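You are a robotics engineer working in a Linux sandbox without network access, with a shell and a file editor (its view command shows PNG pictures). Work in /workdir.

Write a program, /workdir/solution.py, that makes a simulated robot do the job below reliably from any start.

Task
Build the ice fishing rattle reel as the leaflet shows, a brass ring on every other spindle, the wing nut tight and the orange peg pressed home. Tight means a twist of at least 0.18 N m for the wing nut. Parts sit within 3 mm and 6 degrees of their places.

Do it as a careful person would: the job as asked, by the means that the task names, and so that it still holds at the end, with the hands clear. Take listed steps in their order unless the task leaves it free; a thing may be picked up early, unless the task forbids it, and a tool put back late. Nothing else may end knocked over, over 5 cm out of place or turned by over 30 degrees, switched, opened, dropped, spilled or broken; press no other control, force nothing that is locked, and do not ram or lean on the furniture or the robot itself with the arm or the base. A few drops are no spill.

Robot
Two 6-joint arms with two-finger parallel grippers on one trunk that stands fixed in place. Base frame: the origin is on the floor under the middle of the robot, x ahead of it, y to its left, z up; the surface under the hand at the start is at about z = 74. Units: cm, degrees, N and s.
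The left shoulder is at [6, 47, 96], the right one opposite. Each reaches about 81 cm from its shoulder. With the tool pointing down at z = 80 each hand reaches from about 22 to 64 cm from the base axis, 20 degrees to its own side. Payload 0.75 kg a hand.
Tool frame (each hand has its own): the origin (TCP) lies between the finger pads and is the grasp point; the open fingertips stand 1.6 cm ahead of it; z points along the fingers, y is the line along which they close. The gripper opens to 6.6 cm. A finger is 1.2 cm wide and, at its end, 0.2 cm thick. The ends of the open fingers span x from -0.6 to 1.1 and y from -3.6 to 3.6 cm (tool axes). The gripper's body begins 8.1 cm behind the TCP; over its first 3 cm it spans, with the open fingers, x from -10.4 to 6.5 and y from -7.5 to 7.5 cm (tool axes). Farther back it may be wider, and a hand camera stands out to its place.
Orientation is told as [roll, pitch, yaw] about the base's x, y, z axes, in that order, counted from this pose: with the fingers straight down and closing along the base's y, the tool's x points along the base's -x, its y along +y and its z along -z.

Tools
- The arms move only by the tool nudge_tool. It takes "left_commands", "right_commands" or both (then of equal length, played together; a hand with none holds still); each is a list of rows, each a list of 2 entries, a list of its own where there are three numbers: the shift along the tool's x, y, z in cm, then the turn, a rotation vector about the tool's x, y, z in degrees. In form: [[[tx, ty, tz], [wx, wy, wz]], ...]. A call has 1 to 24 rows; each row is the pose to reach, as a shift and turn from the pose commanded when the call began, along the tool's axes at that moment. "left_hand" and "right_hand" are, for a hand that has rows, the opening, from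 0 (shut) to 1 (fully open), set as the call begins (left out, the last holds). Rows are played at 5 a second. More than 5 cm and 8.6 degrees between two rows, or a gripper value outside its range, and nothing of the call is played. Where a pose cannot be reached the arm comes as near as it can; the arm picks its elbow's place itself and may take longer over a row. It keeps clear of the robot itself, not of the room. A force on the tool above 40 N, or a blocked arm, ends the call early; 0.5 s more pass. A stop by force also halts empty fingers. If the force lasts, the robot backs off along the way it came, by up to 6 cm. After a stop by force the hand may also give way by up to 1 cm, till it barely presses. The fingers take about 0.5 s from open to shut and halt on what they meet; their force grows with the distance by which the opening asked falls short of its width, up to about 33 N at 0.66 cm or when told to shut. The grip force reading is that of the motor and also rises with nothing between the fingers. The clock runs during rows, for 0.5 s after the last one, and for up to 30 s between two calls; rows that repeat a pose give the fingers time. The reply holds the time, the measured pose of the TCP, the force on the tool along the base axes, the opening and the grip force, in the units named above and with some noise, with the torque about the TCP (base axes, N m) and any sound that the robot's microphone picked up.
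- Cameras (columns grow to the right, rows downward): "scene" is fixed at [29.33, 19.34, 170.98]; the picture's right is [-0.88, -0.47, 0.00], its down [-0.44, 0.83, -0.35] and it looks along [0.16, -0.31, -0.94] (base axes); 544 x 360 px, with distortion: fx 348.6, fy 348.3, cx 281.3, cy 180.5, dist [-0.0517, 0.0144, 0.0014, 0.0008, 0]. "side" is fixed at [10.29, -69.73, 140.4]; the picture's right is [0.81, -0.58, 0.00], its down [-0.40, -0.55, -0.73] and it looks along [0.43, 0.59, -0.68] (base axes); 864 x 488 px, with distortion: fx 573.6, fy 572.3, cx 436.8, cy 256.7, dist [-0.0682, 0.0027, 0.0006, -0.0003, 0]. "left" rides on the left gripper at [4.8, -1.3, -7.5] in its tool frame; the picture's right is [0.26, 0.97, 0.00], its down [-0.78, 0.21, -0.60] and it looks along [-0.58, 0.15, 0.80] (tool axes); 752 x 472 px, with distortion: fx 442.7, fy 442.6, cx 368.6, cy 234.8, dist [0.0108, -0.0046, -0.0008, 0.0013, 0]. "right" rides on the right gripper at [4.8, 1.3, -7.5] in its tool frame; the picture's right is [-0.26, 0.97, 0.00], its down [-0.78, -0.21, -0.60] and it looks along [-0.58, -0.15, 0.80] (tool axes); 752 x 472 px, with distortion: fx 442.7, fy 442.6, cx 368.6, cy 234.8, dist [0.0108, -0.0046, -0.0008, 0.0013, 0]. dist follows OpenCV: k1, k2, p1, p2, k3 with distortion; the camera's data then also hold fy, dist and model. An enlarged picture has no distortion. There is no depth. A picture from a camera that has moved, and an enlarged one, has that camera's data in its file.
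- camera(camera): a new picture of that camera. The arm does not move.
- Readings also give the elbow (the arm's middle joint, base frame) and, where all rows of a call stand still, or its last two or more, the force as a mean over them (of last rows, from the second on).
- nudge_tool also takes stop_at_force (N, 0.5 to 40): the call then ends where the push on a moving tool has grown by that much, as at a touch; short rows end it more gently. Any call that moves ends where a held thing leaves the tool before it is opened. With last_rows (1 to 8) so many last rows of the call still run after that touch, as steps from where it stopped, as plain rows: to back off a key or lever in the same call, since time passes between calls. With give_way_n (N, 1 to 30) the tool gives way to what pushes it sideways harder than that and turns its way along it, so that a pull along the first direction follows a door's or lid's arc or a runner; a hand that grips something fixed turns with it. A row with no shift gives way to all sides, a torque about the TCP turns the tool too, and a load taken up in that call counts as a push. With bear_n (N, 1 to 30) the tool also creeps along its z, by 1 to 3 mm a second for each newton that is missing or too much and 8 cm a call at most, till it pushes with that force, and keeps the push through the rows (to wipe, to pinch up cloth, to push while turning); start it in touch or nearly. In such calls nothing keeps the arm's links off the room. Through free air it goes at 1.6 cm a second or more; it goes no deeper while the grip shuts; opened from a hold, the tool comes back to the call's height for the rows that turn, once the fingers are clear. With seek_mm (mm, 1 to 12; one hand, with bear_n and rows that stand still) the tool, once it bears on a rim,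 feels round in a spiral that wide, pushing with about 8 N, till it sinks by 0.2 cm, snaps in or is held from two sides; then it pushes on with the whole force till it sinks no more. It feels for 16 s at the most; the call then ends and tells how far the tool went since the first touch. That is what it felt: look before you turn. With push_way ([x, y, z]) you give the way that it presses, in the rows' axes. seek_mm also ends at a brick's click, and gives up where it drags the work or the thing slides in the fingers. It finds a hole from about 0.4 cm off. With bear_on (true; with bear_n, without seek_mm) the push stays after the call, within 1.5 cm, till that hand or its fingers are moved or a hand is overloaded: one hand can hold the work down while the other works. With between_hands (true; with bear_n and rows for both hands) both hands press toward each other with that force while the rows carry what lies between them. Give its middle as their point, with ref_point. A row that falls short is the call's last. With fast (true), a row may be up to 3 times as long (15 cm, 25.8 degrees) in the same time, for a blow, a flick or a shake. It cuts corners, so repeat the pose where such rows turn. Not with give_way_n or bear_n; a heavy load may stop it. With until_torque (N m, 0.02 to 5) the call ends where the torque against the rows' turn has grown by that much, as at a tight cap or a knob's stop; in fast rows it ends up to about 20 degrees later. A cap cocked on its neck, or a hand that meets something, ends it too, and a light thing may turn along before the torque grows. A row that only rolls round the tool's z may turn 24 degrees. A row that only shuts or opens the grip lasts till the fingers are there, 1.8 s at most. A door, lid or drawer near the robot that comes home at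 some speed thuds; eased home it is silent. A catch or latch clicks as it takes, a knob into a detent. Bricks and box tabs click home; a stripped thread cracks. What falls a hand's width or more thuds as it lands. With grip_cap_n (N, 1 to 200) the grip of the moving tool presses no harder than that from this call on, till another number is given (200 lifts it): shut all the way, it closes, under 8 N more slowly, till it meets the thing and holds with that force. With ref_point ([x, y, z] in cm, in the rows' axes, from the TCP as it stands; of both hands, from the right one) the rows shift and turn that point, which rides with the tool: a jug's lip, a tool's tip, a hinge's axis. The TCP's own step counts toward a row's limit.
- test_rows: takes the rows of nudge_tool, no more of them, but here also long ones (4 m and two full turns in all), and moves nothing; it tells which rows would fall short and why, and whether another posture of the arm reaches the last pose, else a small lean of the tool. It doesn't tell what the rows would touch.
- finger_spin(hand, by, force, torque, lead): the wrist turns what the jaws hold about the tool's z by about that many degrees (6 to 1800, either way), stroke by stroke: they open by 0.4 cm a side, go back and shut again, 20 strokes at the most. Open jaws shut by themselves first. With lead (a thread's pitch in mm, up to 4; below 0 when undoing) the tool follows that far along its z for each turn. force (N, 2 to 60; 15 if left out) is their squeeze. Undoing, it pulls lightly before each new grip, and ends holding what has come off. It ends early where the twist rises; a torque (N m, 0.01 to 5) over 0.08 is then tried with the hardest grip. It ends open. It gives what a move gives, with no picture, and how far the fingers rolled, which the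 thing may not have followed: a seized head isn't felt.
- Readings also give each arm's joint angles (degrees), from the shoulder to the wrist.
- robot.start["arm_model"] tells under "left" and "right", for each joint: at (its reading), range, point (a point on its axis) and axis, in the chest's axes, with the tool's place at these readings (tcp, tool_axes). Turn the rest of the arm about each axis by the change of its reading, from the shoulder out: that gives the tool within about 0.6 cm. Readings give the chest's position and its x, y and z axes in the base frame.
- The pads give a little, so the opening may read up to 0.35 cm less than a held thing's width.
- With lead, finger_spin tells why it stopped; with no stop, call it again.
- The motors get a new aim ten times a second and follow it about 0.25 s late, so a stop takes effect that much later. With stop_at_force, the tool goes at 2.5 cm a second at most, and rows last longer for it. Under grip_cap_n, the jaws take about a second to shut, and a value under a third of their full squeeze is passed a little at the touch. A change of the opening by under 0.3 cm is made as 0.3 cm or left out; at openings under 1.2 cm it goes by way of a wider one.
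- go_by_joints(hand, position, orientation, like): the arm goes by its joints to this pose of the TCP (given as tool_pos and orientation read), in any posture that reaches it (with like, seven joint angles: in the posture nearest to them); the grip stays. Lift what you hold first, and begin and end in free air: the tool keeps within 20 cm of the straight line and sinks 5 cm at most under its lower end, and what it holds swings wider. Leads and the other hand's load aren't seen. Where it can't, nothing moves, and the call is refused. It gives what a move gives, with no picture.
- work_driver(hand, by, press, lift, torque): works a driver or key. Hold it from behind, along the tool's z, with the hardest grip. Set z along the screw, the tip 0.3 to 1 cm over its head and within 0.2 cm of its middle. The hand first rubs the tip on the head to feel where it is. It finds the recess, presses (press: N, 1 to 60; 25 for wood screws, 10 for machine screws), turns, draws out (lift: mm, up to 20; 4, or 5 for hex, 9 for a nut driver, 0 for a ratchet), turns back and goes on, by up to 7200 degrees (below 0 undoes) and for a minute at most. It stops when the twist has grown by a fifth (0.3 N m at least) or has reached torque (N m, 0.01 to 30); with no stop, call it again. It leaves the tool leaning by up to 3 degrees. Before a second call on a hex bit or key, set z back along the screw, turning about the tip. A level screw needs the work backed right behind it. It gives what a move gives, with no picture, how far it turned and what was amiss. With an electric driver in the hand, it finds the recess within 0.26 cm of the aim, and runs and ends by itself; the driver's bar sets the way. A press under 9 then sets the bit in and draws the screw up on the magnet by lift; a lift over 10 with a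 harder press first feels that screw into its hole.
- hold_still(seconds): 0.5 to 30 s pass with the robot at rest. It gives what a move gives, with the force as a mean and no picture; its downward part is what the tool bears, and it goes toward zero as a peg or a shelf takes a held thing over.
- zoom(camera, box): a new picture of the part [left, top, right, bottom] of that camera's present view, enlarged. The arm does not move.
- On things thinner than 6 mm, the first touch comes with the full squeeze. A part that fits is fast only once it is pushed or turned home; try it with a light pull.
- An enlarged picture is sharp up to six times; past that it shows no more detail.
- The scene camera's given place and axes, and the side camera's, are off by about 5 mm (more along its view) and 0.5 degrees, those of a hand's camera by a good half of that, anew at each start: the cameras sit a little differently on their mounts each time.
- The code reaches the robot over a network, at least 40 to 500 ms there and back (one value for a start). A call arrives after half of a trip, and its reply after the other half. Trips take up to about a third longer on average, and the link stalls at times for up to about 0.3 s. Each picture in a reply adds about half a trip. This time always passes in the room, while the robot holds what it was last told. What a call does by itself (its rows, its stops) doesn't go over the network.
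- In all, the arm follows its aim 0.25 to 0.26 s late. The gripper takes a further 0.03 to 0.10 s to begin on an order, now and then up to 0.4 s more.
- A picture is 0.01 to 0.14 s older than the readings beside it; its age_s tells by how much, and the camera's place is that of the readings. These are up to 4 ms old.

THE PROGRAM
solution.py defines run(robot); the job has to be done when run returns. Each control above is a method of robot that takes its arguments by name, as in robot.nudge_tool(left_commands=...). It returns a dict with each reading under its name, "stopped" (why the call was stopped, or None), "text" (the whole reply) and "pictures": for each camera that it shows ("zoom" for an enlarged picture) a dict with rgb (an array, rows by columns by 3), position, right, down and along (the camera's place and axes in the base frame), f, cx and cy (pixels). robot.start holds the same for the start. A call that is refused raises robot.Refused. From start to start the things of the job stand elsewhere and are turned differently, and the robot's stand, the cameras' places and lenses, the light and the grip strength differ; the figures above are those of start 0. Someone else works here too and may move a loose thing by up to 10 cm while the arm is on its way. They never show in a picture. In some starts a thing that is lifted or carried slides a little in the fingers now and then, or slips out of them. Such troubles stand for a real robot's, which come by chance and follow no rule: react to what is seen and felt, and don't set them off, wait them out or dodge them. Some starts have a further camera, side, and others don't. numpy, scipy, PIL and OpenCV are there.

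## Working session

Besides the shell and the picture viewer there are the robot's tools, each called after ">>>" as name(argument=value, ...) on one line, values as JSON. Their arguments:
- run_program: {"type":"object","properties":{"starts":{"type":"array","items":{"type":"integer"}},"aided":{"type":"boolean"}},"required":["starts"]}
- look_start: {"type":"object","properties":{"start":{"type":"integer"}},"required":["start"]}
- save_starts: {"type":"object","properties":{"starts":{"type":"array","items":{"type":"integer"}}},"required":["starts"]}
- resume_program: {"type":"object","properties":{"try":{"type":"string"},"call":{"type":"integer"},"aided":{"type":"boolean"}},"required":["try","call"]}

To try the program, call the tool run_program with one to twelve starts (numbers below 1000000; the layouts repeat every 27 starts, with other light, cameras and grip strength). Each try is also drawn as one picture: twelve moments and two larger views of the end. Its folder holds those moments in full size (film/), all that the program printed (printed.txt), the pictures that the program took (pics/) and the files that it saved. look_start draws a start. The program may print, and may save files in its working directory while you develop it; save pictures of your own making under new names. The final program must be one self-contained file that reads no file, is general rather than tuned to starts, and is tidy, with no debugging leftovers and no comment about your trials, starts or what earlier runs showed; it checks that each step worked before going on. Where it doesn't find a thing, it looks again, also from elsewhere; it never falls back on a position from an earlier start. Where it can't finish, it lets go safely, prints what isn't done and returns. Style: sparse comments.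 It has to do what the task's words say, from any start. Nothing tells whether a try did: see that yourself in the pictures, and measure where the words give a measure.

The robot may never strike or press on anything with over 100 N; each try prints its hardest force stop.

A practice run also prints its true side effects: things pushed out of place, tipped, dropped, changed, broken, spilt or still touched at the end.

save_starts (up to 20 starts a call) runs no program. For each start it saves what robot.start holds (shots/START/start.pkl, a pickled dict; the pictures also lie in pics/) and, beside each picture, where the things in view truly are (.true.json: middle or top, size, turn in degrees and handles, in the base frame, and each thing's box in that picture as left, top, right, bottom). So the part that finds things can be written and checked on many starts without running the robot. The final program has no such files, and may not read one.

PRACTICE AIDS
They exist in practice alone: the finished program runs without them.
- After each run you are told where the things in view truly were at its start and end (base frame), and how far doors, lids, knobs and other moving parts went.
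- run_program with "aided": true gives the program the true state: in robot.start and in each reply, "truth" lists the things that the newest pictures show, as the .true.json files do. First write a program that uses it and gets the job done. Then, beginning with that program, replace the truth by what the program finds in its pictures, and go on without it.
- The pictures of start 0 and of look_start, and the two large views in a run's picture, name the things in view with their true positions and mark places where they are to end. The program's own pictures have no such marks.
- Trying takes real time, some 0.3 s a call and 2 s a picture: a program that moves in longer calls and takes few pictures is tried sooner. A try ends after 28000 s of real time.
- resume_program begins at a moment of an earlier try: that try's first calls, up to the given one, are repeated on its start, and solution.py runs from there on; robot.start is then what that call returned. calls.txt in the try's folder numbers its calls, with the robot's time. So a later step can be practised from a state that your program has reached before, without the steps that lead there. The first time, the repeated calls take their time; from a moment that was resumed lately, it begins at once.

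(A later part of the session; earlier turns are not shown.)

>>> run_program(starts=[327,328,329,330,331,332,333,334,335,336,337,338])

```text
start 327: the program ran to its end; ended at 1005 s after 442 calls; force stops 0; side effects: none; picture: runs/054_start327/film.png
truly, at the start (base frame, cm): reel arm middle [34.4, 7.4, 80.5], turned -88.0 degrees; nylon spacer middle [55.2, 4.8, 74.6], turned -142.0 degrees; reel disc middle [27.7, 38.8, 75.2], turned 9.0 degrees; reel disc middle [47.7, 36.6, 75.2], turned -122.0 degrees; hub sleeve middle [25.6, 26.4, 75.6], turned 149.0 degrees; cage spindle middle [48.2, -9.4, 78.5], turned -97.0 degrees; cage spindle middle [52.6, -9.9, 78.5], turned -97.0 degrees; cage spindle middle [47.7, -13.4, 78.5], turned -97.0 degrees; cage spindle middle [52.1, -13.9, 78.5], turned -97.0 degrees; cage spindle middle [47.3, -17.4, 78.5], turned -97.0 degrees; cage spindle middle [51.7, -17.9, 78.5], turned -97.0 degrees; rattle ring middle [41.1, -9.2, 74.6], turned -51.0 degrees; rattle ring middle [31.7, -34.2, 74.6], turned 173.0 degrees; rattle ring middle [46.0, 9.4, 74.6], turned -170.0 degrees; drag washer middle [25.9, -12.8, 76.2], turned -100.0 degrees; steel collar middle [25.1, -17.3, 76.2], turned -100.0 degrees
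truly, at the end (base frame, cm): reel arm middle [29.5, 3.0, 80.5], turned -102.0 degrees; nylon spacer middle [30.8, 8.7, 76.6], turned 100.0 degrees; reel disc middle [30.8, 8.7, 78.4], turned -161.0 degrees; reel disc middle [30.8, 8.7, 84.0], turned -162.0 degrees; hub sleeve middle [30.8, 8.7, 81.2], turned 124.0 degrees; cage spindle middle [34.1, 5.8, 80.5], turned -74.0 degrees; cage spindle middle [29.9, 4.4, 80.5], turned -74.0 degrees; cage spindle middle [35.0, 10.1, 80.5], turned 3.0 degrees; cage spindle middle [26.6, 7.3, 80.5], turned -86.0 degrees; cage spindle middle [31.7, 13.0, 80.5], turned -24.0 degrees; cage spindle middle [27.5, 11.6, 80.5], turned -74.0 degrees; rattle ring middle [31.6, 13.0, 78.8], turned -121.0 degrees; rattle ring middle [26.7, 7.3, 78.8], turned -83.0 degrees; rattle ring middle [34.1, 5.9, 78.8], turned 11.0 degrees; drag washer middle [30.8, 8.7, 85.4], turned -105.0 degrees; steel collar middle [30.8, 8.7, 85.8], turned 158.0 degrees
the ring is not where it was; looking again
  tight [0.1, 0.08, 0.13, 0.21, 0.14, 0.12, 0.23, 0.25, 0.24, 0.25, 0.35, 0.31, 0.37, 0.39]
The rattle reel is built.  t 1005 calls 442 pics 82

start 328: the program ran to its end; ended at 1229 s after 466 calls; force stops 0; side effects: none; picture: runs/054_start328/film.png
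truly, at the start (base frame, cm): reel arm middle [53.5, 14.4, 80.5], turned -123.0 degrees; nylon spacer middle [28.4, 12.2, 74.6], turned 10.0 degrees; reel disc middle [38.7, 37.8, 75.2], turned -109.0 degrees; reel disc middle [54.7, 38.6, 75.2], turned -173.0 degrees; hub sleeve middle [39.5, 17.6, 75.6], turned 170.0 degrees; cage spindle middle [50.7, -7.6, 78.5], turned -90.0 degrees; cage spindle middle [55.1, -7.7, 78.5], turned -90.0 degrees; cage spindle middle [50.6, -11.6, 78.5], turned -90.0 degrees; cage spindle middle [55.0, -11.7, 78.5], turned -90.0 degrees; cage spindle middle [50.6, -15.6, 78.5], turned -90.0 degrees; cage spindle middle [55.0, -15.7, 78.5], turned -90.0 degrees; rattle ring middle [31.9, 3.0, 74.6], turned -41.0 degrees; rattle ring middle [37.5, 1.0, 74.6], turned -112.0 degrees; rattle ring middle [37.9, -11.0, 74.6], turned 40.0 degrees; drag washer middle [29.7, -5.0, 76.2], turned -109.0 degrees; steel collar middle [28.3, -9.2, 76.2], turned -109.0 degrees
truly, at the end (base frame, cm): reel arm middle [39.8, 2.8, 80.5], turned -107.0 degrees; nylon spacer middle [41.5, 8.4, 76.6], turned -21.0 degrees; reel disc middle [41.5, 8.5, 84.0], turned 179.0 degrees; reel disc middle [41.5, 8.4, 78.4], turned 179.0 degrees; hub sleeve middle [41.6, 8.5, 81.2], turned 168.0 degrees; cage spindle middle [43.6, 4.6, 80.5], turned -79.0 degrees; cage spindle middle [39.3, 4.7, 80.5], turned -80.0 degrees; cage spindle middle [43.8, 12.3, 80.5], turned -5.0 degrees; cage spindle middle [37.1, 8.6, 80.5], turned -59.0 degrees; cage spindle middle [39.4, 12.3, 80.5], turned -145.0 degrees; cage spindle middle [45.9, 8.4, 80.5], turned -100.0 degrees; rattle ring middle [45.9, 8.5, 78.8], turned -162.0 degrees; rattle ring middle [39.3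, 4.8, 78.8], turned -66.0 degrees; rattle ring middle [39.4, 12.4, 78.8], turned 8.0 degrees; drag washer middle [41.5, 8.5, 85.4], turned 18.0 degrees; steel collar middle [41.5, 8.5, 85.8], turned -10.0 degrees
the fingers did not close on the disc; looking again
  tight [0.1, 0.02, 0.17, 0.2, 0.18, 0.22, 0.27, 0.21, 0.27, 0.33, 0.34, 0.34, 0.41, 0.44]
The rattle reel is built.  t 1228 calls 466 pics 84

start 329: the program ran to its end; ended at 939 s after 427 calls; force stops 0; side effects: none; picture: runs/054_start329/film.png
truly, at the start (base frame, cm): reel arm middle [49.7, 9.7, 80.5], turned -43.0 degrees; nylon spacer middle [36.7, 35.1, 74.6], turned 117.0 degrees; reel disc middle [49.0, 32.4, 75.2], turned 88.0 degrees; reel disc middle [63.0, 38.0, 75.2], turned -2.0 degrees; hub sleeve middle [65.8, 23.2, 75.6], turned -168.0 degrees; cage spindle middle [56.2, -8.8, 78.5], turned -99.0 degrees; cage spindle middle [60.5, -9.6, 78.5], turned -99.0 degrees; cage spindle middle [55.5, -12.8, 78.5], turned -99.0 degrees; cage spindle middle [59.9, -13.5, 78.5], turned -99.0 degrees; cage spindle middle [54.9, -16.7, 78.5], turned -99.0 degrees; cage spindle middle [59.2, -17.4, 78.5], turned -99.0 degrees; rattle ring middle [66.9, -15.4, 74.6], turned -94.0 degrees; rattle ring middle [30.7, -4.8, 74.6], turned 166.0 degrees; rattle ring middle [47.1, -7.9, 74.6], turned 6.0 degrees; drag washer middle [39.0, -9.0, 76.2], turned -102.0 degrees; steel collar middle [38.1, -13.4, 76.2], turned -102.0 degrees
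truly, at the end (base frame, cm): reel arm middle [36.7, 3.6, 80.5], turned -42.0 degrees; nylon spacer middle [32.3, 7.5, 76.6], turned 74.0 degrees; reel disc middle [32.3, 7.4, 78.4], turned 52.0 degrees; reel disc middle [32.3, 7.4, 84.0], turned -69.0 degrees; hub sleeve middle [32.3, 7.4, 81.2], turned -175.0 degrees; cage spindle middle [27.9, 8.0, 80.5], turned -70.0 degrees; cage spindle middle [29.5, 3.9, 80.5], turned -41.0 degrees; cage spindle middle [30.7, 11.5, 80.5], turned -56.0 degrees; cage spindle middle [33.9, 3.3, 80.5], turned -62.0 degrees; cage spindle middle [35.0, 10.8, 80.5], turned -73.0 degrees; cage spindle middle [36.6, 6.7, 80.5], turned -37.0 degrees; rattle ring middle [30.7, 11.5, 78.8], turned -11.0 degrees; rattle ring middle [36.6, 6.6, 78.8], turned 170.0 degrees; rattle ring middle [29.6, 3.8, 78.8], turned 28.0 degrees; drag washer middle [32.3, 7.4, 85.4], turned -88.0 degrees; steel collar middle [32.3, 7.4, 85.8], turned -124.0 degrees
  tight [0.17, -0.02, 0.18, 0.21, 0.26, 0.29, 0.34, 0.27, 0.25, 0.34, 0.35, 0.38, 0.39]
The rattle reel is built.  t 939 calls 427 pics 79

start 330: the program ran to its end; ended at 994 s after 434 calls; force stops 0; side effects: none; picture: runs/054_start330/film.png
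truly, at the start (base frame, cm): reel arm middle [36.6, 3.5, 80.5], turned -94.0 degrees; nylon spacer middle [49.2, 1.9, 74.6], turned -76.0 degrees; reel disc middle [31.2, 26.0, 75.2], turned -142.0 degrees; reel disc middle [48.1, 23.6, 75.2], turned 92.0 degrees; hub sleeve middle [24.9, 3.6, 75.6], turned -100.0 degrees; cage spindle middle [37.4, -19.8, 78.5], turned -114.0 degrees; cage spindle middle [41.5, -21.6, 78.5], turned -114.0 degrees; cage spindle middle [35.8, -23.4, 78.5], turned -114.0 degrees; cage spindle middle [39.8, -25.2, 78.5], turned -114.0 degrees; cage spindle middle [34.2, -27.1, 78.5], turned -114.0 degrees; cage spindle middle [38.2, -28.9, 78.5], turned -114.0 degrees; rattle ring middle [51.6, 11.0, 74.6], turned -90.0 degrees; rattle ring middle [51.0, -4.2, 74.6], turned 2.0 degrees; rattle ring middle [52.7, -22.1, 74.6], turned 128.0 degrees; drag washer middle [22.9, -14.4, 76.2], turned -65.0 degrees; steel collar middle [24.8, -18.5, 76.2], turned -65.0 degrees
truly, at the end (base frame, cm): reel arm middle [36.9, 3.7, 80.5], turned -91.0 degrees; nylon spacer middle [37.0, 9.6, 76.6], turned -86.0 degrees; reel disc middle [37.0, 9.5, 78.4], turned -96.0 degrees; reel disc middle [37.0, 9.5, 84.0], turned 83.0 degrees; hub sleeve middle [37.0, 9.6, 81.2], turned -45.0 degrees; cage spindle middle [36.5, 5.1, 80.5], turned -136.0 degrees; cage spindle middle [41.0, 11.2, 80.5], turned 141.0 degrees; cage spindle middle [40.5, 6.9, 80.5], turned -129.0 degrees; cage spindle middle [32.9, 7.8, 80.5], turned -112.0 degrees; cage spindle middle [37.5, 13.9, 80.5], turned 6.0 degrees; cage spindle middle [33.5, 12.2, 80.5], turned 173.0 degrees; rattle ring middle [37.6, 14.0, 78.8], turned -112.0 degrees; rattle ring middle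 [40.4, 6.8, 78.8], turned 55.0 degrees; rattle ring middle [33.0, 7.7, 78.8], turned 136.0 degrees; drag washer middle [37.0, 9.5, 85.3], turned -122.0 degrees; steel collar middle [37.0, 9.5, 85.8], turned -123.0 degrees
  tight [0.08, 0.05, 0.13, 0.18, 0.23, 0.23, 0.27, 0.27, 0.27, 0.26, 0.31, 0.34, 0.34, 0.41, 0.41]
The rattle reel is built.  t 993 calls 434 pics 78

start 331: the program ran to its end; ended at 944 s after 427 calls; force stops 0; side effects: none; picture: runs/054_start331/film.png
truly, at the start (base frame, cm): reel arm middle [47.4, 13.6, 80.5], turned -65.0 degrees; nylon spacer middle [22.5, 9.4, 74.6], turned -77.0 degrees; reel disc middle [27.8, 33.8, 75.2], turned 14.0 degrees; reel disc middle [48.2, 42.6, 75.2], turned -10.0 degrees; hub sleeve middle [32.7, -7.3, 75.6], turned 103.0 degrees; cage spindle middle [36.2, -14.6, 78.5], turned -89.0 degrees; cage spindle middle [40.6, -14.5, 78.5], turned -89.0 degrees; cage spindle middle [36.3, -18.6, 78.5], turned -89.0 degrees; cage spindle middle [40.7, -18.5, 78.5], turned -89.0 degrees; cage spindle middle [36.3, -22.6, 78.5], turned -89.0 degrees; cage spindle middle [40.7, -22.5, 78.5], turned -89.0 degrees; rattle ring middle [25.2, 19.4, 74.6], turned -157.0 degrees; rattle ring middle [47.1, -11.3, 74.6], turned 27.0 degrees; rattle ring middle [28.3, -1.7, 74.6], turned 72.0 degrees; drag washer middle [25.8, -8.7, 76.2], turned -89.0 degrees; steel collar middle [25.8, -13.2, 76.2], turned -89.0 degrees
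truly, at the end (base frame, cm): reel arm middle [35.9, 0.8, 80.5], turned -83.0 degrees; nylon spacer middle [35.1, 6.6, 76.6], turned 13.0 degrees; reel disc middle [35.1, 6.6, 78.4], turned 96.0 degrees; reel disc middle [35.1, 6.6, 84.0], turned -84.0 degrees; hub sleeve middle [35.1, 6.6, 81.2], turned 126.0 degrees; cage spindle middle [31.1, 8.3, 80.5], turned -71.0 degrees; cage spindle middle [31.5, 3.9, 80.5], turned -72.0 degrees; cage spindle middle [34.6, 10.9, 80.5], turned -53.0 degrees; cage spindle middle [35.5, 2.2, 80.5], turned -71.0 degrees; cage spindle middle [38.6, 9.1, 80.5], turned -41.0 degrees; cage spindle middle [39.1, 4.7, 80.5], turned -67.0 degrees; rattle ring middle [31.5, 3.8, 78.8], turned 20.0 degrees; rattle ring middle [34.5, 10.9, 78.8], turned -56.0 degrees; drag washer middle [35.1, 6.5, 85.4], turned -129.0 degrees; steel collar middle [35.1, 6.6, 85.8], turned -161.0 degrees; wing nut middle [35.1, 6.6, 87.1], turned 56.0 degrees
  tight [0.06, 0.03, 0.16, 0.21, 0.23, 0.14, 0.11, 0.15, 0.16, 0.28, 0.25, 0.35, 0.33, 0.44, 0.37]
The rattle reel is built.  t 944 calls 427 pics 80

start 332: the program ran to its end; ended at 934 s after 421 calls; force stops 0; side effects: none; picture: runs/054_start332/film.png
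truly, at the start (base frame, cm): reel arm middle [40.2, 5.5, 80.5], turned -90.0 degrees; nylon spacer middle [26.8, 12.4, 74.6], turned -106.0 degrees; reel disc middle [35.9, 27.8, 75.2], turned -69.0 degrees; reel disc middle [53.5, 19.4, 75.2], turned 88.0 degrees; hub sleeve middle [26.0, -3.9, 75.6], turned 133.0 degrees; cage spindle middle [49.8, -19.3, 78.5], turned -104.0 degrees; cage spindle middle [54.1, -20.4, 78.5], turned -104.0 degrees; cage spindle middle [48.8, -23.2, 78.5], turned -104.0 degrees; cage spindle middle [53.1, -24.3, 78.5], turned -104.0 degrees; cage spindle middle [47.8, -27.1, 78.5], turned -104.0 degrees; cage spindle middle [52.1, -28.2, 78.5], turned -104.0 degrees; rattle ring middle [41.3, -31.9, 74.6], turned -149.0 degrees; rattle ring middle [59.0, -4.9, 74.6], turned 168.0 degrees; rattle ring middle [36.1, -33.7, 74.6], turned 115.0 degrees; drag washer middle [30.4, -10.0, 76.2], turned -94.0 degrees; steel collar middle [30.1, -14.5, 76.2], turned -94.0 degrees
truly, at the end (base frame, cm): reel arm middle [37.4, -0.1, 80.5], turned -87.0 degrees; nylon spacer middle [37.1, 5.8, 76.6], turned -70.0 degrees; reel disc middle [37.0, 5.8, 84.0], turned -60.0 degrees; reel disc middle [37.0, 5.8, 78.4], turned 61.0 degrees; hub sleeve middle [37.1, 5.8, 81.2], turned -151.0 degrees; cage spindle middle [32.6, 5.7, 80.5], turned -75.0 degrees; cage spindle middle [34.8, 2.0, 80.5], turned -75.0 degrees; cage spindle middle [41.4, 5.8, 80.5], turned -104.0 degrees; cage spindle middle [39.2, 2.0, 80.5], turned -73.0 degrees; cage spindle middle [39.2, 9.6, 80.5], turned -103.0 degrees; cage spindle middle [34.8, 9.6, 80.5], turned -147.0 degrees; rattle ring middle [41.5, 5.9, 78.8], turned -177.0 degrees; rattle ring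 middle [34.9, 1.9, 78.8], turned 155.0 degrees; rattle ring middle [34.8, 9.6, 78.8], turned 17.0 degrees; drag washer middle [37.0, 5.8, 85.4], turned -73.0 degrees; steel collar middle [37.1, 5.8, 85.8], turned -149.0 degrees
the reel arm is not where it was; looking again
  tight [0.12, 0.03, 0.19, 0.24, 0.27, 0.26, 0.28, 0.27, 0.19, 0.31, 0.28, 0.35, 0.37, 0.37]
The rattle reel is built.  t 934 calls 421 pics 78

start 333: the program ran to its end; ended at 1207 s after 531 calls; force stops 0; side effects: none; picture: runs/054_start333/film.png
truly, at the start (base frame, cm): reel arm middle [50.9, 9.7, 80.5], turned -71.0 degrees; nylon spacer middle [27.6, 10.4, 74.6], turned 12.0 degrees; reel disc middle [30.2, 35.3, 75.2], turned -93.0 degrees; reel disc middle [60.6, 42.7, 75.2], turned 26.0 degrees; hub sleeve middle [49.4, 25.5, 75.6], turned 1.0 degrees; cage spindle middle [50.6, -9.6, 78.5], turned -80.0 degrees; cage spindle middle [55.0, -8.9, 78.5], turned -80.0 degrees; cage spindle middle [51.3, -13.6, 78.5], turned -80.0 degrees; cage spindle middle [55.6, -12.8, 78.5], turned -80.0 degrees; cage spindle middle [52.0, -17.5, 78.5], turned -80.0 degrees; cage spindle middle [56.3, -16.8, 78.5], turned -80.0 degrees; rattle ring middle [30.9, 1.5, 74.6], turned 127.0 degrees; rattle ring middle [66.4, -24.9, 74.6], turned -17.0 degrees; rattle ring middle [43.0, -32.9, 74.6], turned 136.0 degrees; drag washer middle [32.3, -12.5, 76.2], turned -89.0 degrees; steel collar middle [32.3, -17.0, 76.2], turned -89.0 degrees
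truly, at the end (base frame, cm): reel arm middle [35.0, 0.4, 80.5], turned 20.0 degrees; reel disc middle [29.5, -1.7, 78.4], turned -137.0 degrees; reel disc middle [29.5, -1.7, 83.9], turned -17.0 degrees; cage spindle middle [33.8, -3.0, 80.5], turned -13.0 degrees; cage spindle middle [26.3, -4.8, 80.5], turned -55.0 degrees; cage spindle middle [28.5, 2.6, 80.5], turned -27.0 degrees; cage spindle middle [30.5, -6.0, 80.5], turned -53.0 degrees; cage spindle middle [32.7, 1.3, 80.5], turned -60.0 degrees; cage spindle middle [25.3, -0.4, 80.5], turned -30.0 degrees; rattle ring middle [28.5, 2.5, 78.8], turned 116.0 degrees; rattle ring middle [26.4, -4.9, 78.8], turned 36.0 degrees; rattle ring middle [33.7, -3.1, 78.8], turned -95.0 degrees; drag washer middle [29.5, -1.7, 85.3], turned -110.0 degrees; steel collar middle [29.5, -1.7, 85.8], turned -111.0 degrees; wing nut middle [29.5, -1.7, 87.1], turned 167.0 degrees; line guide peg middle [43.4, 3.5, 77.2], turned 85.0 degrees
the reel arm is not where it was put; looking again
   t 599.0 heard: thud stopped in row 8 (right hand): the held thing left the tool; the commanded pose is now the measured one
the ring slipped out of the fingers; looking again
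the disc does not go onto the spindles; looking again
  tight [0.01, 0.0, 0.12, 0.12, 0.12, 0.13, 0.13, 0.13, 0.14, 0.14, 0.16, 0.12, 0.17, 0.14, 0.16, 0.15, 0.15, 0.16, 0.18, 0.21, 0.22, 0.23, 0.2, 0.24,
The rattle reel is built.  t 1207 calls 531 pics 94

start 334: the program ran to its end; ended at 1068 s after 469 calls; force stops 0; side effects: none; picture: runs/054_start334/film.png
truly, at the start (base frame, cm): reel arm middle [43.6, 17.0, 80.5], turned 107.0 degrees; nylon spacer middle [27.1, 14.8, 74.6], turned -21.0 degrees; reel disc middle [33.8, 40.4, 75.2], turned -97.0 degrees; reel disc middle [52.7, 45.1, 75.2], turned -162.0 degrees; hub sleeve middle [61.1, 21.8, 75.6], turned -115.0 degrees; cage spindle middle [50.3, -5.7, 78.5], turned -85.0 degrees; cage spindle middle [54.7, -5.3, 78.5], turned -85.0 degrees; cage spindle middle [50.6, -9.7, 78.5], turned -85.0 degrees; cage spindle middle [55.0, -9.3, 78.5], turned -85.0 degrees; cage spindle middle [50.9, -13.7, 78.5], turned -85.0 degrees; cage spindle middle [55.3, -13.3, 78.5], turned -85.0 degrees; rattle ring middle [22.6, -12.6, 74.6], turned -121.0 degrees; rattle ring middle [26.8, -24.6, 74.6], turned -53.0 degrees; rattle ring middle [55.3, 4.1, 74.6], turned 69.0 degrees; drag washer middle [37.0, -9.0, 76.2], turned -98.0 degrees; steel collar middle [36.4, -13.5, 76.2], turned -98.0 degrees
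truly, at the end (base frame, cm): reel arm middle [34.6, 2.0, 80.5], turned -18.0 degrees; nylon spacer middle [29.0, 3.7, 76.6], turned 37.0 degrees; reel disc middle [29.0, 3.7, 78.4], turned -167.0 degrees; reel disc middle [29.0, 3.7, 84.0], turned 133.0 degrees; hub sleeve middle [29.0, 3.7, 81.2], turned -146.0 degrees; cage spindle middle [32.0, 0.4, 80.5], turned -72.0 degrees; cage spindle middle [27.7, -0.6, 80.5], turned -48.0 degrees; cage spindle middle [33.3, 4.6, 80.5], turned -4.0 degrees; cage spindle middle [24.7, 2.7, 80.5], turned -64.0 degrees; cage spindle middle [30.3, 7.9, 80.5], turned -56.0 degrees; cage spindle middle [26.0, 6.9, 80.5], turned 4.0 degrees; rattle ring middle [24.7, 2.5, 78.8], turned -21.0 degrees; rattle ring middle [30.3, 7.8, 78.8], turned -7.0 degrees; drag washer middle [29.0, 3.7, 85.4], turned -124.0 degrees; steel collar middle [29.0, 3.7, 85.8], turned -103.0 degrees; wing nut middle [29.0, 3.7, 87.1], turned 124.0 degrees
the wing nut did not take the thread; looking again
  tight [0.08, 0.08, 0.18, 0.21, 0.24, 0.22, 0.12, 0.25, 0.3, 0.28, 0.34, 0.38, 0.38]
The rattle reel is built.  t 1068 calls 469 pics 92

start 335: the program ran to its end; ended at 1160 s after 445 calls; force stops 0; side effects: none; picture: runs/054_start335/film.png
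truly, at the start (base frame, cm): reel arm middle [43.0, 24.1, 80.5], turned -90.0 degrees; nylon spacer middle [30.7, 15.2, 74.6], turned 79.0 degrees; reel disc middle [40.4, 55.7, 75.2], turned 3.0 degrees; reel disc middle [57.2, 28.9, 75.2], turned -175.0 degrees; hub sleeve middle [32.6, 28.5, 75.6], turned 65.0 degrees; cage spindle middle [52.5, 5.2, 78.5], turned -126.0 degrees; cage spindle middle [56.1, 2.6, 78.5], turned -126.0 degrees; cage spindle middle [50.1, 2.0, 78.5], turned -126.0 degrees; cage spindle middle [53.7, -0.6, 78.5], turned -126.0 degrees; cage spindle middle [47.8, -1.2, 78.5], turned -126.0 degrees; cage spindle middle [51.3, -3.8, 78.5], turned -126.0 degrees; rattle ring middle [53.5, 14.9, 74.6], turned -39.0 degrees; rattle ring middle [37.6, -2.1, 74.6], turned -91.0 degrees; rattle ring middle [31.0, -14.9, 74.6], turned -50.0 degrees; drag washer middle [25.8, 6.3, 76.2], turned -74.0 degrees; steel collar middle [27.0, 2.0, 76.2], turned -74.0 degrees
truly, at the end (base frame, cm): reel arm middle [38.9, 2.9, 80.5], turned -106.0 degrees; nylon spacer middle [40.6, 8.5, 76.6], turned 134.0 degrees; reel disc middle [40.6, 8.5, 84.0], turned -20.0 degrees; reel disc middle [40.6, 8.5, 78.4], turned 160.0 degrees; hub sleeve middle [40.6, 8.5, 81.2], turned 47.0 degrees; cage spindle middle [41.4, 4.2, 80.5], turned -29.0 degrees; cage spindle middle [37.2, 5.7, 80.5], turned -67.0 degrees; cage spindle middle [44.7, 7.0, 80.5], turned -99.0 degrees; cage spindle middle [36.4, 10.0, 80.5], turned -122.0 degrees; cage spindle middle [44.0, 11.3, 80.5], turned -158.0 degrees; cage spindle middle [39.8, 12.9, 80.5], turned -149.0 degrees; rattle ring middle [39.9, 12.8, 78.8], turned -101.0 degrees; rattle ring middle [44.6,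 7.1, 78.8], turned 179.0 degrees; rattle ring middle [37.2, 5.8, 78.8], turned -119.0 degrees; drag washer middle [40.6, 8.5, 85.4], turned -137.0 degrees; steel collar middle [40.6, 8.5, 85.8], turned -138.0 degrees
  tight [0.09, 0.06, 0.16, 0.2, 0.17, 0.22, 0.21, 0.25, 0.24, 0.28, 0.36, 0.35, 0.36, 0.43, 0.41]
The rattle reel is built.  t 1160 calls 445 pics 81

start 336: the program ran to its end; ended at 1053 s after 414 calls; force stops 0; side effects: none; picture: runs/054_start336/film.png
truly, at the start (base frame, cm): reel arm middle [36.5, -1.0, 80.5], turned 90.0 degrees; nylon spacer middle [37.7, -19.8, 74.6], turned 123.0 degrees; reel disc middle [28.3, 24.0, 75.2], turned -160.0 degrees; reel disc middle [48.4, 25.1, 75.2], turned 155.0 degrees; hub sleeve middle [48.9, 13.1, 75.6], turned -166.0 degrees; cage spindle middle [46.4, -23.7, 78.5], turned -63.0 degrees; cage spindle middle [50.3, -21.7, 78.5], turned -63.0 degrees; cage spindle middle [48.2, -27.2, 78.5], turned -63.0 degrees; cage spindle middle [52.1, -25.2, 78.5], turned -63.0 degrees; cage spindle middle [50.1, -30.8, 78.5], turned -63.0 degrees; cage spindle middle [54.0, -28.8, 78.5], turned -63.0 degrees; rattle ring middle [50.5, -9.0, 74.6], turned -62.0 degrees; rattle ring middle [28.9, -34.7, 74.6], turned -108.0 degrees; rattle ring middle [47.7, -47.3, 74.6], turned 151.0 degrees; drag washer middle [26.9, -15.2, 76.2], turned -97.0 degrees; steel collar middle [26.3, -19.7, 76.2], turned -97.0 degrees
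truly, at the end (base frame, cm): reel arm middle [32.8, -2.1, 80.5], turned 30.0 degrees; nylon spacer middle [27.6, -5.0, 76.6], turned -158.0 degrees; reel disc middle [27.7, -5.0, 78.4], turned -122.0 degrees; reel disc middle [27.7, -5.0, 84.0], turned 117.0 degrees; hub sleeve middle [27.7, -5.0, 81.2], turned 165.0 degrees; cage spindle middle [30.0, -1.3, 80.5], turned -32.0 degrees; cage spindle middle [29.7, -8.9, 80.5], turned -25.0 degrees; cage spindle middle [25.7, -1.1, 80.5], turned 6.0 degrees; cage spindle middle [23.3, -4.8, 80.5], turned -71.0 degrees; cage spindle middle [32.1, -5.2, 80.5], turned -49.0 degrees; cage spindle middle [25.3, -8.7, 80.5], turned -22.0 degrees; rattle ring middle [29.9, -1.2, 78.8], turned -49.0 degrees; rattle ring middle [23.2, -4.7, 78.8], turned -155.0 degrees; rattle ring middle [29.6, -8.8, 78.8], turned -123.0 degrees; drag washer middle [27.6, -5.0, 85.4], turned -141.0 degrees; steel collar middle [27.7, -5.0, 85.8], turned -140.0 degrees
  tight [0.07, 0.1, 0.19, 0.23, 0.2, 0.21, 0.19, 0.11, 0.21, 0.3, 0.27, 0.35, 0.37, 0.38]
The rattle reel is built.  t 1053 calls 414 pics 75

start 337: the program ran to its end; ended at 918 s after 411 calls; force stops 0; side effects: none; picture: runs/054_start337/film.png
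truly, at the start (base frame, cm): reel arm middle [35.1, -11.6, 80.5], turned -168.0 degrees; nylon spacer middle [38.6, 0.5, 74.6], turned -3.0 degrees; reel disc middle [40.4, 11.1, 75.2], turned 94.0 degrees; reel disc middle [53.1, 31.6, 75.2], turned 80.0 degrees; hub sleeve middle [38.2, 27.4, 75.6], turned -106.0 degrees; cage spindle middle [43.8, -32.0, 78.5], turned -58.0 degrees; cage spindle middle [47.5, -29.7, 78.5], turned -58.0 degrees; cage spindle middle [45.9, -35.4, 78.5], turned -58.0 degrees; cage spindle middle [49.6, -33.0, 78.5], turned -58.0 degrees; cage spindle middle [48.1, -38.8, 78.5], turned -58.0 degrees; cage spindle middle [51.8, -36.4, 78.5], turned -58.0 degrees; rattle ring middle [54.3, 2.2, 74.6], turned 120.0 degrees; rattle ring middle [61.6, -32.1, 74.6], turned 25.0 degrees; rattle ring middle [61.1, -10.7, 74.6], turned 157.0 degrees; drag washer middle [35.8, -23.7, 76.2], turned -98.0 degrees; steel collar middle [35.2, -28.1, 76.2], turned -98.0 degrees
truly, at the end (base frame, cm): reel arm middle [34.2, -13.2, 80.5], turned -136.0 degrees; nylon spacer middle [38.5, -9.1, 76.6], turned -66.0 degrees; reel disc middle [38.5, -9.1, 78.4], turned 42.0 degrees; reel disc middle [38.5, -9.1, 84.0], turned -19.0 degrees; hub sleeve middle [38.5, -9.1, 81.2], turned 146.0 degrees; cage spindle middle [41.7, -6.2, 80.5], turned -33.0 degrees; cage spindle middle [34.3, -7.7, 80.5], turned -51.0 degrees; cage spindle middle [37.6, -4.8, 80.5], turned -18.0 degrees; cage spindle middle [39.3, -13.5, 80.5], turned -15.0 degrees; cage spindle middle [42.6, -10.5, 80.5], turned -60.0 degrees; cage spindle middle [35.2, -12.0, 80.5], turned -32.0 degrees; rattle ring middle [37.6, -4.9, 78.8], turned 101.0 degrees; rattle ring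 middle [35.3, -12.0, 78.8], turned 38.0 degrees; rattle ring middle [42.6, -10.6, 78.8], turned -85.0 degrees; drag washer middle [38.5, -9.1, 85.4], turned -123.0 degrees; steel collar middle [38.5, -9.1, 85.8], turned -108.0 degrees
  tight [0.1, 0.09, 0.17, 0.19, 0.25, 0.24, 0.28, 0.27, 0.23, 0.12, 0.25, 0.34, 0.34, 0.38, 0.39]
The rattle reel is built.  t 918 calls 411 pics 78

start 338: the program ran to its end; ended at 1033 s after 433 calls; force stops 0; side effects: none; picture: runs/054_start338/film.png
truly, at the start (base frame, cm): reel arm middle [50.3, 0.1, 80.5], turned 97.0 degrees; nylon spacer middle [32.6, 3.2, 74.6], turned -14.0 degrees; reel disc middle [30.6, 35.5, 75.2], turned 16.0 degrees; reel disc middle [51.9, 39.6, 75.2], turned 113.0 degrees; hub sleeve middle [27.1, 22.7, 75.6], turned 20.0 degrees; cage spindle middle [45.1, -17.9, 78.5], turned -91.0 degrees; cage spindle middle [49.5, -17.9, 78.5], turned -91.0 degrees; cage spindle middle [45.0, -21.9, 78.5], turned -91.0 degrees; cage spindle middle [49.4, -21.9, 78.5], turned -91.0 degrees; cage spindle middle [45.0, -25.9, 78.5], turned -91.0 degrees; cage spindle middle [49.4, -25.9, 78.5], turned -91.0 degrees; rattle ring middle [58.1, -16.5, 74.6], turned -55.0 degrees; rattle ring middle [29.2, -29.7, 74.6], turned -53.0 degrees; rattle ring middle [28.1, -8.4, 74.6], turned 58.0 degrees; drag washer middle [23.9, -14.5, 76.2], turned -69.0 degrees; steel collar middle [25.6, -18.7, 76.2], turned -69.0 degrees
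truly, at the end (base frame, cm): reel arm middle [41.5, -5.7, 80.5], turned 0.0 degrees; nylon spacer middle [35.7, -5.7, 76.6], turned 24.0 degrees; reel disc middle [35.7, -5.7, 78.4], turned -107.0 degrees; reel disc middle [35.7, -5.7, 84.0], turned 12.0 degrees; hub sleeve middle [35.6, -5.7, 81.2], turned 89.0 degrees; cage spindle middle [38.6, -8.9, 80.5], turned -12.0 degrees; cage spindle middle [34.4, -9.9, 80.5], turned -47.0 degrees; cage spindle middle [40.0, -4.7, 80.5], turned -100.0 degrees; cage spindle middle [31.4, -6.6, 80.5], turned -68.0 degrees; cage spindle middle [37.0, -1.5, 80.5], turned -26.0 degrees; cage spindle middle [32.7, -2.4, 80.5], turned -131.0 degrees; rattle ring middle [32.8, -2.3, 78.8], turned -100.0 degrees; rattle ring middle [34.5, -9.8, 78.8], turned -105.0 degrees; rattle ring middle [40.1, -4.7, 78.8], turned 98.0 degrees; drag washer middle [35.7, -5.7, 85.4], turned -117.0 degrees; steel collar middle [35.7, -5.7, 85.8], turned 162.0 degrees
  tight [0.04, 0.05, 0.11, 0.19, 0.2, 0.2, 0.16, 0.12, 0.22, 0.26, 0.26, 0.3, 0.34, 0.39, 0.34, 0.44, 0.48]
The rattle reel is built.  t 1033 calls 433 pics 75
```

```bash
cd /workdir && cat v/sim.txt; ls runs/054_start333 runs/054_start333/film | grep -v "^see\|^ck_\|^pre" | tr '\n' ' '; grep -n -B8 -A6 "looking again" runs/054_start333/log.txt | cut -c1-200; grep "tight\|stroke" runs/054_start333/log.txt | cut -c1-400
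```

```text
0 SITE [32.  6.] -37 from [47.46 -3.86] -82 cost 4.4 tried 1
SHIFT sleeve (34,9) l tilt 10 w 2.6+1.4 hc 0.0 drop 0 cost 0.3 to [48. 38.] standing
     [49. 59.] sleL0* reeR1* spaL2 disL1 sleL0 spiR1 spiR1 spiR1 spiR0 spiR0 spiR0 rinR3 rinR3 rinR3 disL1 wasR4 colR4 winR0 pegR1 t 21
1 SITE [29.64  5.  ] -13 from [36.91 13.33] -88 cost 7.7 tried 75
SHIFT peg (49,1) l tilt 120 w 1.6+1.4 hc 2.1 drop 0 cost 3.1 to [44.64 28.  ] lying
     [48. 57.] reeL1* spaL1 disL1 sleL1 spiR1 spiR1 spiR1 spiR0 spiR0 spiR0 rinR1 rinR1 rinL3 disL0 wasR5 colR5 winR0 pegL3* pegL1 t 380
2 SITE [41.82 -8.  ] 103 from [55.17 -5.06] 133 cost 4.1 tried 3
SHIFT peg (32,-3) l tilt 106 w 1.6+1.4 hc 1.0 drop 0 cost 1.6 to [47.82 40.  ] lying
     [66. 53.] pegL2* reeR1* spaL1 disL1 sleR1 spiR0 spiR0 spiR0 spiR0 spiR0 spiR0 rinL1 rinR2 rinR1 disL1 wasR4 colR4 winL1 pegL1 t 104
3 SITE [32.82  7.  ] -87 from [35.4  13.67] -87 cost 2.8 tried 4
     [48. 60.] reeL1* spaL1 disL1 sleL0 spiR1 spiR2 spiR0 spiR0 spiR0 spiR0 rinL2 rinL2 rinR2 disL0 wasL4 colR5 winR1 pegR1 t 36
4 SITE [ 36. -15.] -108 from [56.36 20.61] -123 cost 12.0 tried 50
SHIFT ring (38,-10) r tilt 10 w 2.3+1.4 hc 0.0 drop 0 cost 0.3 to [ 46. -32.] standing
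SHIFT peg (61,-16) r tilt -120 w 1.6+1.4 hc 2.1 drop 0 cost 4.5 to [ 48. -40.] lying
     [69. 44.] rinR0* reeL4* spaR2 disL2 sleL1 spiR0 spiR0 spiR0 spiR0 spiR0 spiR1 rinR1 rinR1 rinR1 disL1 wasR4 colL5 winL1 pegR5* pegR1 t 218
5 SITE [31.45  7.  ] -43 from [45.56 13.31] -43 cost 4.3 tried 1
SHIFT wing nut (33,2) r tilt 10 w 3.9+1.4 hc 0.0 drop 0 cost 0.3 to [ 45.45 -28.  ] standing
     [47. 60.] winR0* reeL1* spaL2 disL1 sleL0 spiR1 spiR1 spiR0 spiR1 spiR0 spiR1 rinR2 rinR1 rinR5 disL0 wasR3 colR3 winR1 pegR2 t 31
6 SITE [38.07  8.34] -94 from [38.07  8.34] -94 cost 2.0 tried 1
SHIFT peg (50,-37) r tilt 74 w 1.6+1.4 hc 0.2 drop 0 cost 0.3 to [ 48.45 -38.  ] lying
     [50. 64.] spaR1 disL1 sleL0 spiR3 spiR2 spiR1 spiR1 spiR0 spiR0 rinL1 rinR3 rinR1 disL0 wasR5 colR4 winR2 pegR0* pegR1 t 40
7 SITE [36.  5.] -66 from [44.85 17.  ] -66 cost 2.7 tried 1
SHIFT spacer (22,8) r tilt 28 w 2.2+1.4 hc 0.1 drop 0 cost 2.1 to [ 47. -34.] standing
SHIFT peg (30,-26) r tilt -90 w 1.6+1.4 hc 0.5 drop 0 cost 0.7 to [ 47. -34.] lying
     [52. 60.] spaR2* reeL1* spaR2 disL1 sleL0 spiR2 spiR1 spiR1 spiR0 spiR0 spiR0 rinL2 rinL2 rinR1 disL0 wasR6 colR6 winR0 pegR1* pegR1 t 82
8 SITE [37.  5.] -90 from [39.89 12.23] -90 cost 3.4 tried 6
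SHIFT peg (43,-14) r tilt 90 w 1.6+1.4 hc 1.1 drop 0 cost 1.6 to [ 48. -38.] lying
     [52. 61.] reeL1* spaL2 disL0 sleL0 spiR2 spiR1 spiR1 spiR0 spiR0 spiR0 rinR3 rinR1 rinR3 disL0 wasR3 colR4 winL3b pegR2* pegR1 t 123
9 SITE [30.18  0.  ] 3 from [48.87 14.32] -72 cost 6.2 tried 2
SHIFT ring (31,1) l tilt 10 w 2.3+1.4 hc 0.0 drop 0 cost 0.3 to [46.18 36.  ] standing
SHIFT peg (34,14) l tilt 106 w 1.6+1.4 hc 1.0 drop 0 cost 1.6 to [38.18 18.  ] lying
     [53. 53.] rinL0* reeL1* spaL2 disL1 sleL0 spiR0 spiR0 spiR0 spiR0 spiR1 spiR0 rinR1 rinL1 rinR2 disL0 wasR4 colR3 winR0 pegL2* pegL1 t 94
10 SITE [38.09  6.  ] -133 from [44.35 11.34] 107 cost 5.8 tried 6
SHIFT peg (47,-21) r tilt 90 w 1.6+1.4 hc 0.5 drop 0 cost 1.4 to [ 45.09 -26.  ] lying
     [52. 62.] reeL1* spaL2 disL1 sleL0 spiR2 spiR2 spiR0 spiR0 spiR0 spiR0 rinL2 rinR3 rinR2 disL0 wasR3 colR4 winL3b pegR1* pegR2 t 121
11 SITE [40.09 10.  ] -105 from [42.91 29.54] -90 cost 10.0 tried 50
SHIFT ring (38,-3) r tilt 10 w 2.3+1.4 hc 0.0 drop 0 cost 0.3 to [ 44.09 -24.  ] standing
no disc is to be seen; looking again
no disc is to be seen; looking again
no disc is to be seen; looking again
     [50. 66.] rinR0* reeL0* spaL2 disL0 sleL0 spiL0 spiL1 spiL1 spiR1 spiL1 spiL1 rinL1 rinR1 rinR3 TROUBLE TROUBLE TROUBLE TROUBLE t 63
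12 SITE [29. -3.] 15 from [35.91 -6.13] 90 cost 5.0 tried 68
     [55. 50.] reeR1* spaR2 disL1 sleL0 spiR0 spiR0 spiR0 spiR0 spiR0 spiR0 rinR2 rinR1 rinR1 disL0 wasR5 colR6 winR0 pegR1 t 61
13 SITE [39.55 -9.  ] -138 from [ 41.04 -10.18] -168 cost 3.8 tried 11
     [65. 51.] reeR1* spaL1 disL1 sleL1 spiR0 spiR0 spiR0 spiR0 spiR0 spiR0 rinL3 rinR2 rinR1 disL1 wasR4 colR4 winR0 pegR3 t 33
14 SITE [38.36 -7.  ] -9 from [51.23 -5.56] 96 cost 6.7 tried 14
SHIFT peg (38,-13) r tilt -90 w 1.6+1.4 hc 0.5 drop 0 cost 1.6 to [ 47.36 -38.  ] lying
     [63. 51.] pegR2* reeR4* spaR1 disL1 sleL1 spiR0 spiR0 spiR0 spiR0 spiR0 spiR0 rinR2 rinR1 rinR1 disL1 wasR5 colR4 winL1 pegR2 t 175
15 SITE [41.45 -8.  ] -144 from [52.67 -0.17] -144 cost 7.6 tried 1
     [65. 53.] reeL1* spaL1 disL1 sleL0 spiR0 spiR0 spiR0 spiR0 spiR0 spiR0 rinR2 rinR1 rinR1 disL1 wasR4 colR4 winR2b pegR2 t 25
16 SITE [40.82 -9.  ] 107 from [ 47.65 -11.8 ] 92 cost 5.6 tried 18
SHIFT wing nut (35,-3) l tilt 10 w 3.9+1.4 hc 0.0 drop 0 cost 0.3 to [46.82 36.  ] standing
there is no way to put the ring on; looking again
SITE [40.82 -9.  ] 107 from [40.82 -9.  ] 107 cost 2.3 tried 1
there is no way to put the ring on; looking again
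SITE [40.82 -9.  ] 107 from [40.82 -9.  ] 107 cost 2.3 tried 1
there is no way to put the ring on; looking again
     [66. 52.] winL0* reeR0* spaL2 disL1 sleR1 spiR0 spiR0 spiR0 spiR0 spiR0 spiR0 rinR3 rinR1 TROUBLE TROUBLE TROUBLE TROUBLE t 119
17 SITE [30.18  0.  ] -9 from [45.33  0.18] -9 cost 4.5 tried 2
SHIFT ring (31,0) l tilt 10 w 2.3+1.4 hc 0.0 drop 0 cost 0.3 to [44.18 18.  ] standing
     [53. 53.] rinL0* reeR1* spaL2 disL1 sleL0 spiR0 spiR0 spiR0 spiR0 spiR1 spiR0 rinR2 rinR1 rinL2 disL0 wasR4 colR3 winR2 pegR1 t 31
18 SITE [30.09  5.  ] -23 from [47.67  1.32] 97 cost 5.7 tried 4
SHIFT peg (36,-15) r tilt 74 w 1.6+1.4 hc 0.2 drop 0 cost 0.5 to [ 42.09 -24.  ] lying
     [48. 57.] reeL2* spaL2 disL1 sleL0 spiR1 spiR0 spiR1 spiR0 spiR0 spiR0 rinL2 rinL1 rinR3 disL0 wasR4 colR4 winL3b pegR1* pegR1 t 116
19 SITE [37.64  5.  ] -102 from [52.43 -0.11] -177 cost 3.9 tried 10
SHIFT sleeve (23,5) l tilt 20 w 2.6+1.4 hc 0.0 drop 0 cost 1.1 to [47.64 38.  ] standing
     [53. 61.] sleL1* reeL2* spaL2 disL0 sleL0 spiR2 spiR1 spiR1 spiR0 spiR0 spiR0 rinL2 rinR1 rinR3 disL0 wasL3 colL5 winL1 pegR5 t 53
20 SITE [37.27  5.  ] 15 from [44.02 15.48] -90 cost 7.5 tried 7
SHIFT peg (37,8) l tilt -74 w 1.6+1.4 hc 0.2 drop 0 cost 1.1 to [47.27 42.  ] lying
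SHIFT spacer (31,6) r tilt 10 w 2.2+1.4 hc 0.0 drop 0 cost 0.3 to [ 47.27 -40.  ] standing
SHIFT ring (26,3) r tilt -10 w 2.3+1.4 hc 0.4 drop 0 cost 0.6 to [ 27.27 -10.  ] standing
     [52. 61.] pegL1* spaR0* rinR1* reeL1* spaR2 disL1 sleL0 spiR2 spiR2 spiR0 spiR0 spiR0 spiR0 rinL2 rinR2 rinR1 disL0 wasR4 colR4 winL1 pegL1 t 96
21 SITE [39.73  3.  ] -145 from [48.25  3.62] -175 cost 4.8 tried 11
     [55. 60.] reeL1* spaL1 disL1 sleL0 spiR2 spiR2 spiR0 spiR0 spiR0 spiR0 rinR2 rinR1 rinR4 disL0 wasR9s colR9s winR2 pegR1 t 77
22 SITE [44.18 -9.  ] 121 from [ 58.77 -13.17] 121 cost 4.6 tried 11
     [68. 54.] reeR1* spaL2 disL0 sleL1 spiR0 spiR0 spiR0 spiR0 spiR0 spiR0 rinR2 rinR1 rinR1 disL1 wasR4 colR4 winL3b pegR6 t 51
23 SITE [39.91  6.  ] -91 from [52.7  -2.47] 179 cost 6.9 tried 4
SHIFT spacer (39,7) r tilt 20 w 2.2+1.4 hc 0.0 drop 0 cost 0.9 to [ 48.91 -40.  ] standing
SHIFT peg (33,-23) r tilt -90 w 1.6+1.4 hc 0.5 drop 0 cost 1.0 to [ 44.91 -32.  ] lying
     [53. 63.] spaR1* reeL2* spaR2 disL1 sleL0 spiR2 spiR2 spiR0 spiR0 spiR0 spiR0 rinR2 rinR1 rinR5 disL0 wasR4 colR4 winL2 pegR1* pegR1 t 106
24 SITE [34.64  8.  ] 120 from [53.65  6.9 ] 180 cost 5.8 tried 2
SHIFT peg (34,15) l tilt 74 w 1.6+1.4 hc 0.2 drop 0 cost 0.7 to [38.64 28.  ] lying
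SHIFT ring (25,4) r tilt -20 w 2.3+1.4 hc 0.7 drop 0 cost 1.3 to [ 46.64 -34.  ] standing
     [48. 62.] pegL1* rinR1* reeL2* spaL2 disL1 sleL0 spiR2 spiR2 spiR0 spiR0 spiR0 spiR0 rinR2 rinR1 rinR4 disL0 wasR3 colR3 winR0 pegL1 t 83
25 SITE [37.18 -5.  ] -31 from [39.98 -5.98] 89 cost 5.0 tried 27
SHIFT sleeve (25,-5) l tilt 20 w 2.6+1.4 hc 0.0 drop 0 cost 0.7 to [46.18 18.  ] standing
     [61. 52.] sleL1* reeR1* spaR1 disL1 sleL0 spiR0 spiR0 spiR0 spiR0 spiR0 spiR0 rinR3 rinR1 rinR1 disL0 wasR4 colR4 winL3b pegR3 t 44
runs/054_start333: LOG.pkl calls.txt film film.png log.txt over1.jpg over1.pkl over2.jpg over2.pkl over3.jpg over3.pkl over4.jpg over4.pkl pics printed.txt solution.py  runs/054_start333/film: 00_0s.png 01_58s.png 02_97s.png 03_139s.png 04_204s.png 05_285s.png 06_452s.png 07_606s.png 08_764s.png 09_900s.png 10_1056s.png 11_1207s.png 10-  gripped reel arm 0.72 [ 0.06 -0.1  -0.02]
11-  reel lifted: lean 3.5 True
12-  reel in hand: lift 5.6 lean 1.4 [30.51  1.36 79.09] 4
13-  reel in hand: lift 5.6 lean 1.4 [30.51  1.36 79.09] 4
14-  [12] MISS reel arm share 0.16 odd 3.7
15-  [12] MISS reel arm share 0.17 odd 6.2
16-  [13] MISS reel arm share 0.20 odd 10.3
17-  [13] MISS reel arm share 0.20 odd 4.5
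18:the reel arm is not where it was put; looking again
19-== call 51 t 130 pic 13 survey
20-  [-] MISS reel arm share 0.10 odd 0.4
21-STOCK lost: [] located []
22-== call 62 t 139 pic 13 settle_reel
23-SITE [30.36 -1.  ] 18 from [39.56  1.43] 3 cost 3.1 tried 2
24-  land [0.04 0.09 0.  ]
--
156-  lower 1.00 [ 0.01 -0.15 -0.12]
157-  [53] seen disc share 0.59 (0.71 30/83) odd 0.2 [-0.1  -0.21  0.01] [-0.03  0.02 -1.33]
158-  seated ring [-0.01  0.03  0.21] 0.5
159-== call 257 t 582 pic 53 mount ring
160-MOUNT ring (67,-25) r tilt 28 w 2.3+1.4 hc 0.1 drop 3 cost 2.8
161-  land [-0.19  0.11 -0.08]
162-  gripped ring 2.21 [ 0.19 -0.11  0.08]
163-   t 599.0 heard: thud stopped in row 8 (right hand): the held thing left the tool; the commanded pose is now the measured one
164:the ring slipped out of the fingers; looking again
165-== call 263 t 599 pic 54 survey
166-STOCK lost: [] located [('ring', array([ 68.2 , -24.04,  74.  ]))]
167-== call 277 t 617 pic 55 audit
168-  audit []
169-== call 279 t 622 pic 56 mount ring
170-MOUNT ring (68,-24) r tilt 35 w 2.3+1.4 hc 0.2 drop 3 cost 3.4
--
187-  lower 4.70 [-0.07  0.02 -0.02]
188-  lower 3.35 [ 0.02 -0.01  0.09]
189-  enter disc 0 0.09
190-  lower 1.40 [ 0.04 -0.05 -0.02]
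191-  lower 0.00 [ 0.09 -0.13  0.29]
192-  lower 0.00 [ 0.08 -0.13  0.28]
193-  lower 0.00 [ 0.05 -0.15  0.27]
194-  lower 0.00 [ 0.09 -0.14  0.27]
195:the disc does not go onto the spindles; looking again
196-== call 314 t 706 pic 63 survey
197-SHIFT disc (30,-1) l tilt 10 w 2.9+1.4 hc 0.0 drop 0 cost 0.0 to [42.36 26.  ] standing
198-STOCK lost: [] located []
199-== call 330 t 724 pic 64 audit
200-  audit []
201-== call 332 t 734 pic 65 mount disc
  stroke 0 190 1.6 0.01 False
  stroke 1 180 1.62 0.05 False
  stroke 2 180 1.58 0.01 False
  stroke 3 196 1.58 0.03 False
  stroke 4 180 1.62 0.05 False
  stroke 5 179 1.54 0.02 False
  stroke 6 195 1.6 0.02 False
  stroke 7 180 1.57 0.03 False
  stroke 8 180 1.58 0.05 False
  stroke 9 195 1.62 0.03 False
  stroke 10 180 1.62 0.04 False
  stroke 11 180 1.55 0.1 False
  stroke 12 93 1.63 -0.17 True
  tight [0.01, 0.0, 0.12, 0.12, 0.12, 0.13, 0.13, 0.13, 0.14, 0.14, 0.16, 0.12, 0.17, 0.14, 0.16, 0.15, 0.15, 0.16, 0.18, 0.21, 0.22, 0.23, 0.2, 0.24, 0.52]
  stroke 13 147 1.65 0.31 True
```

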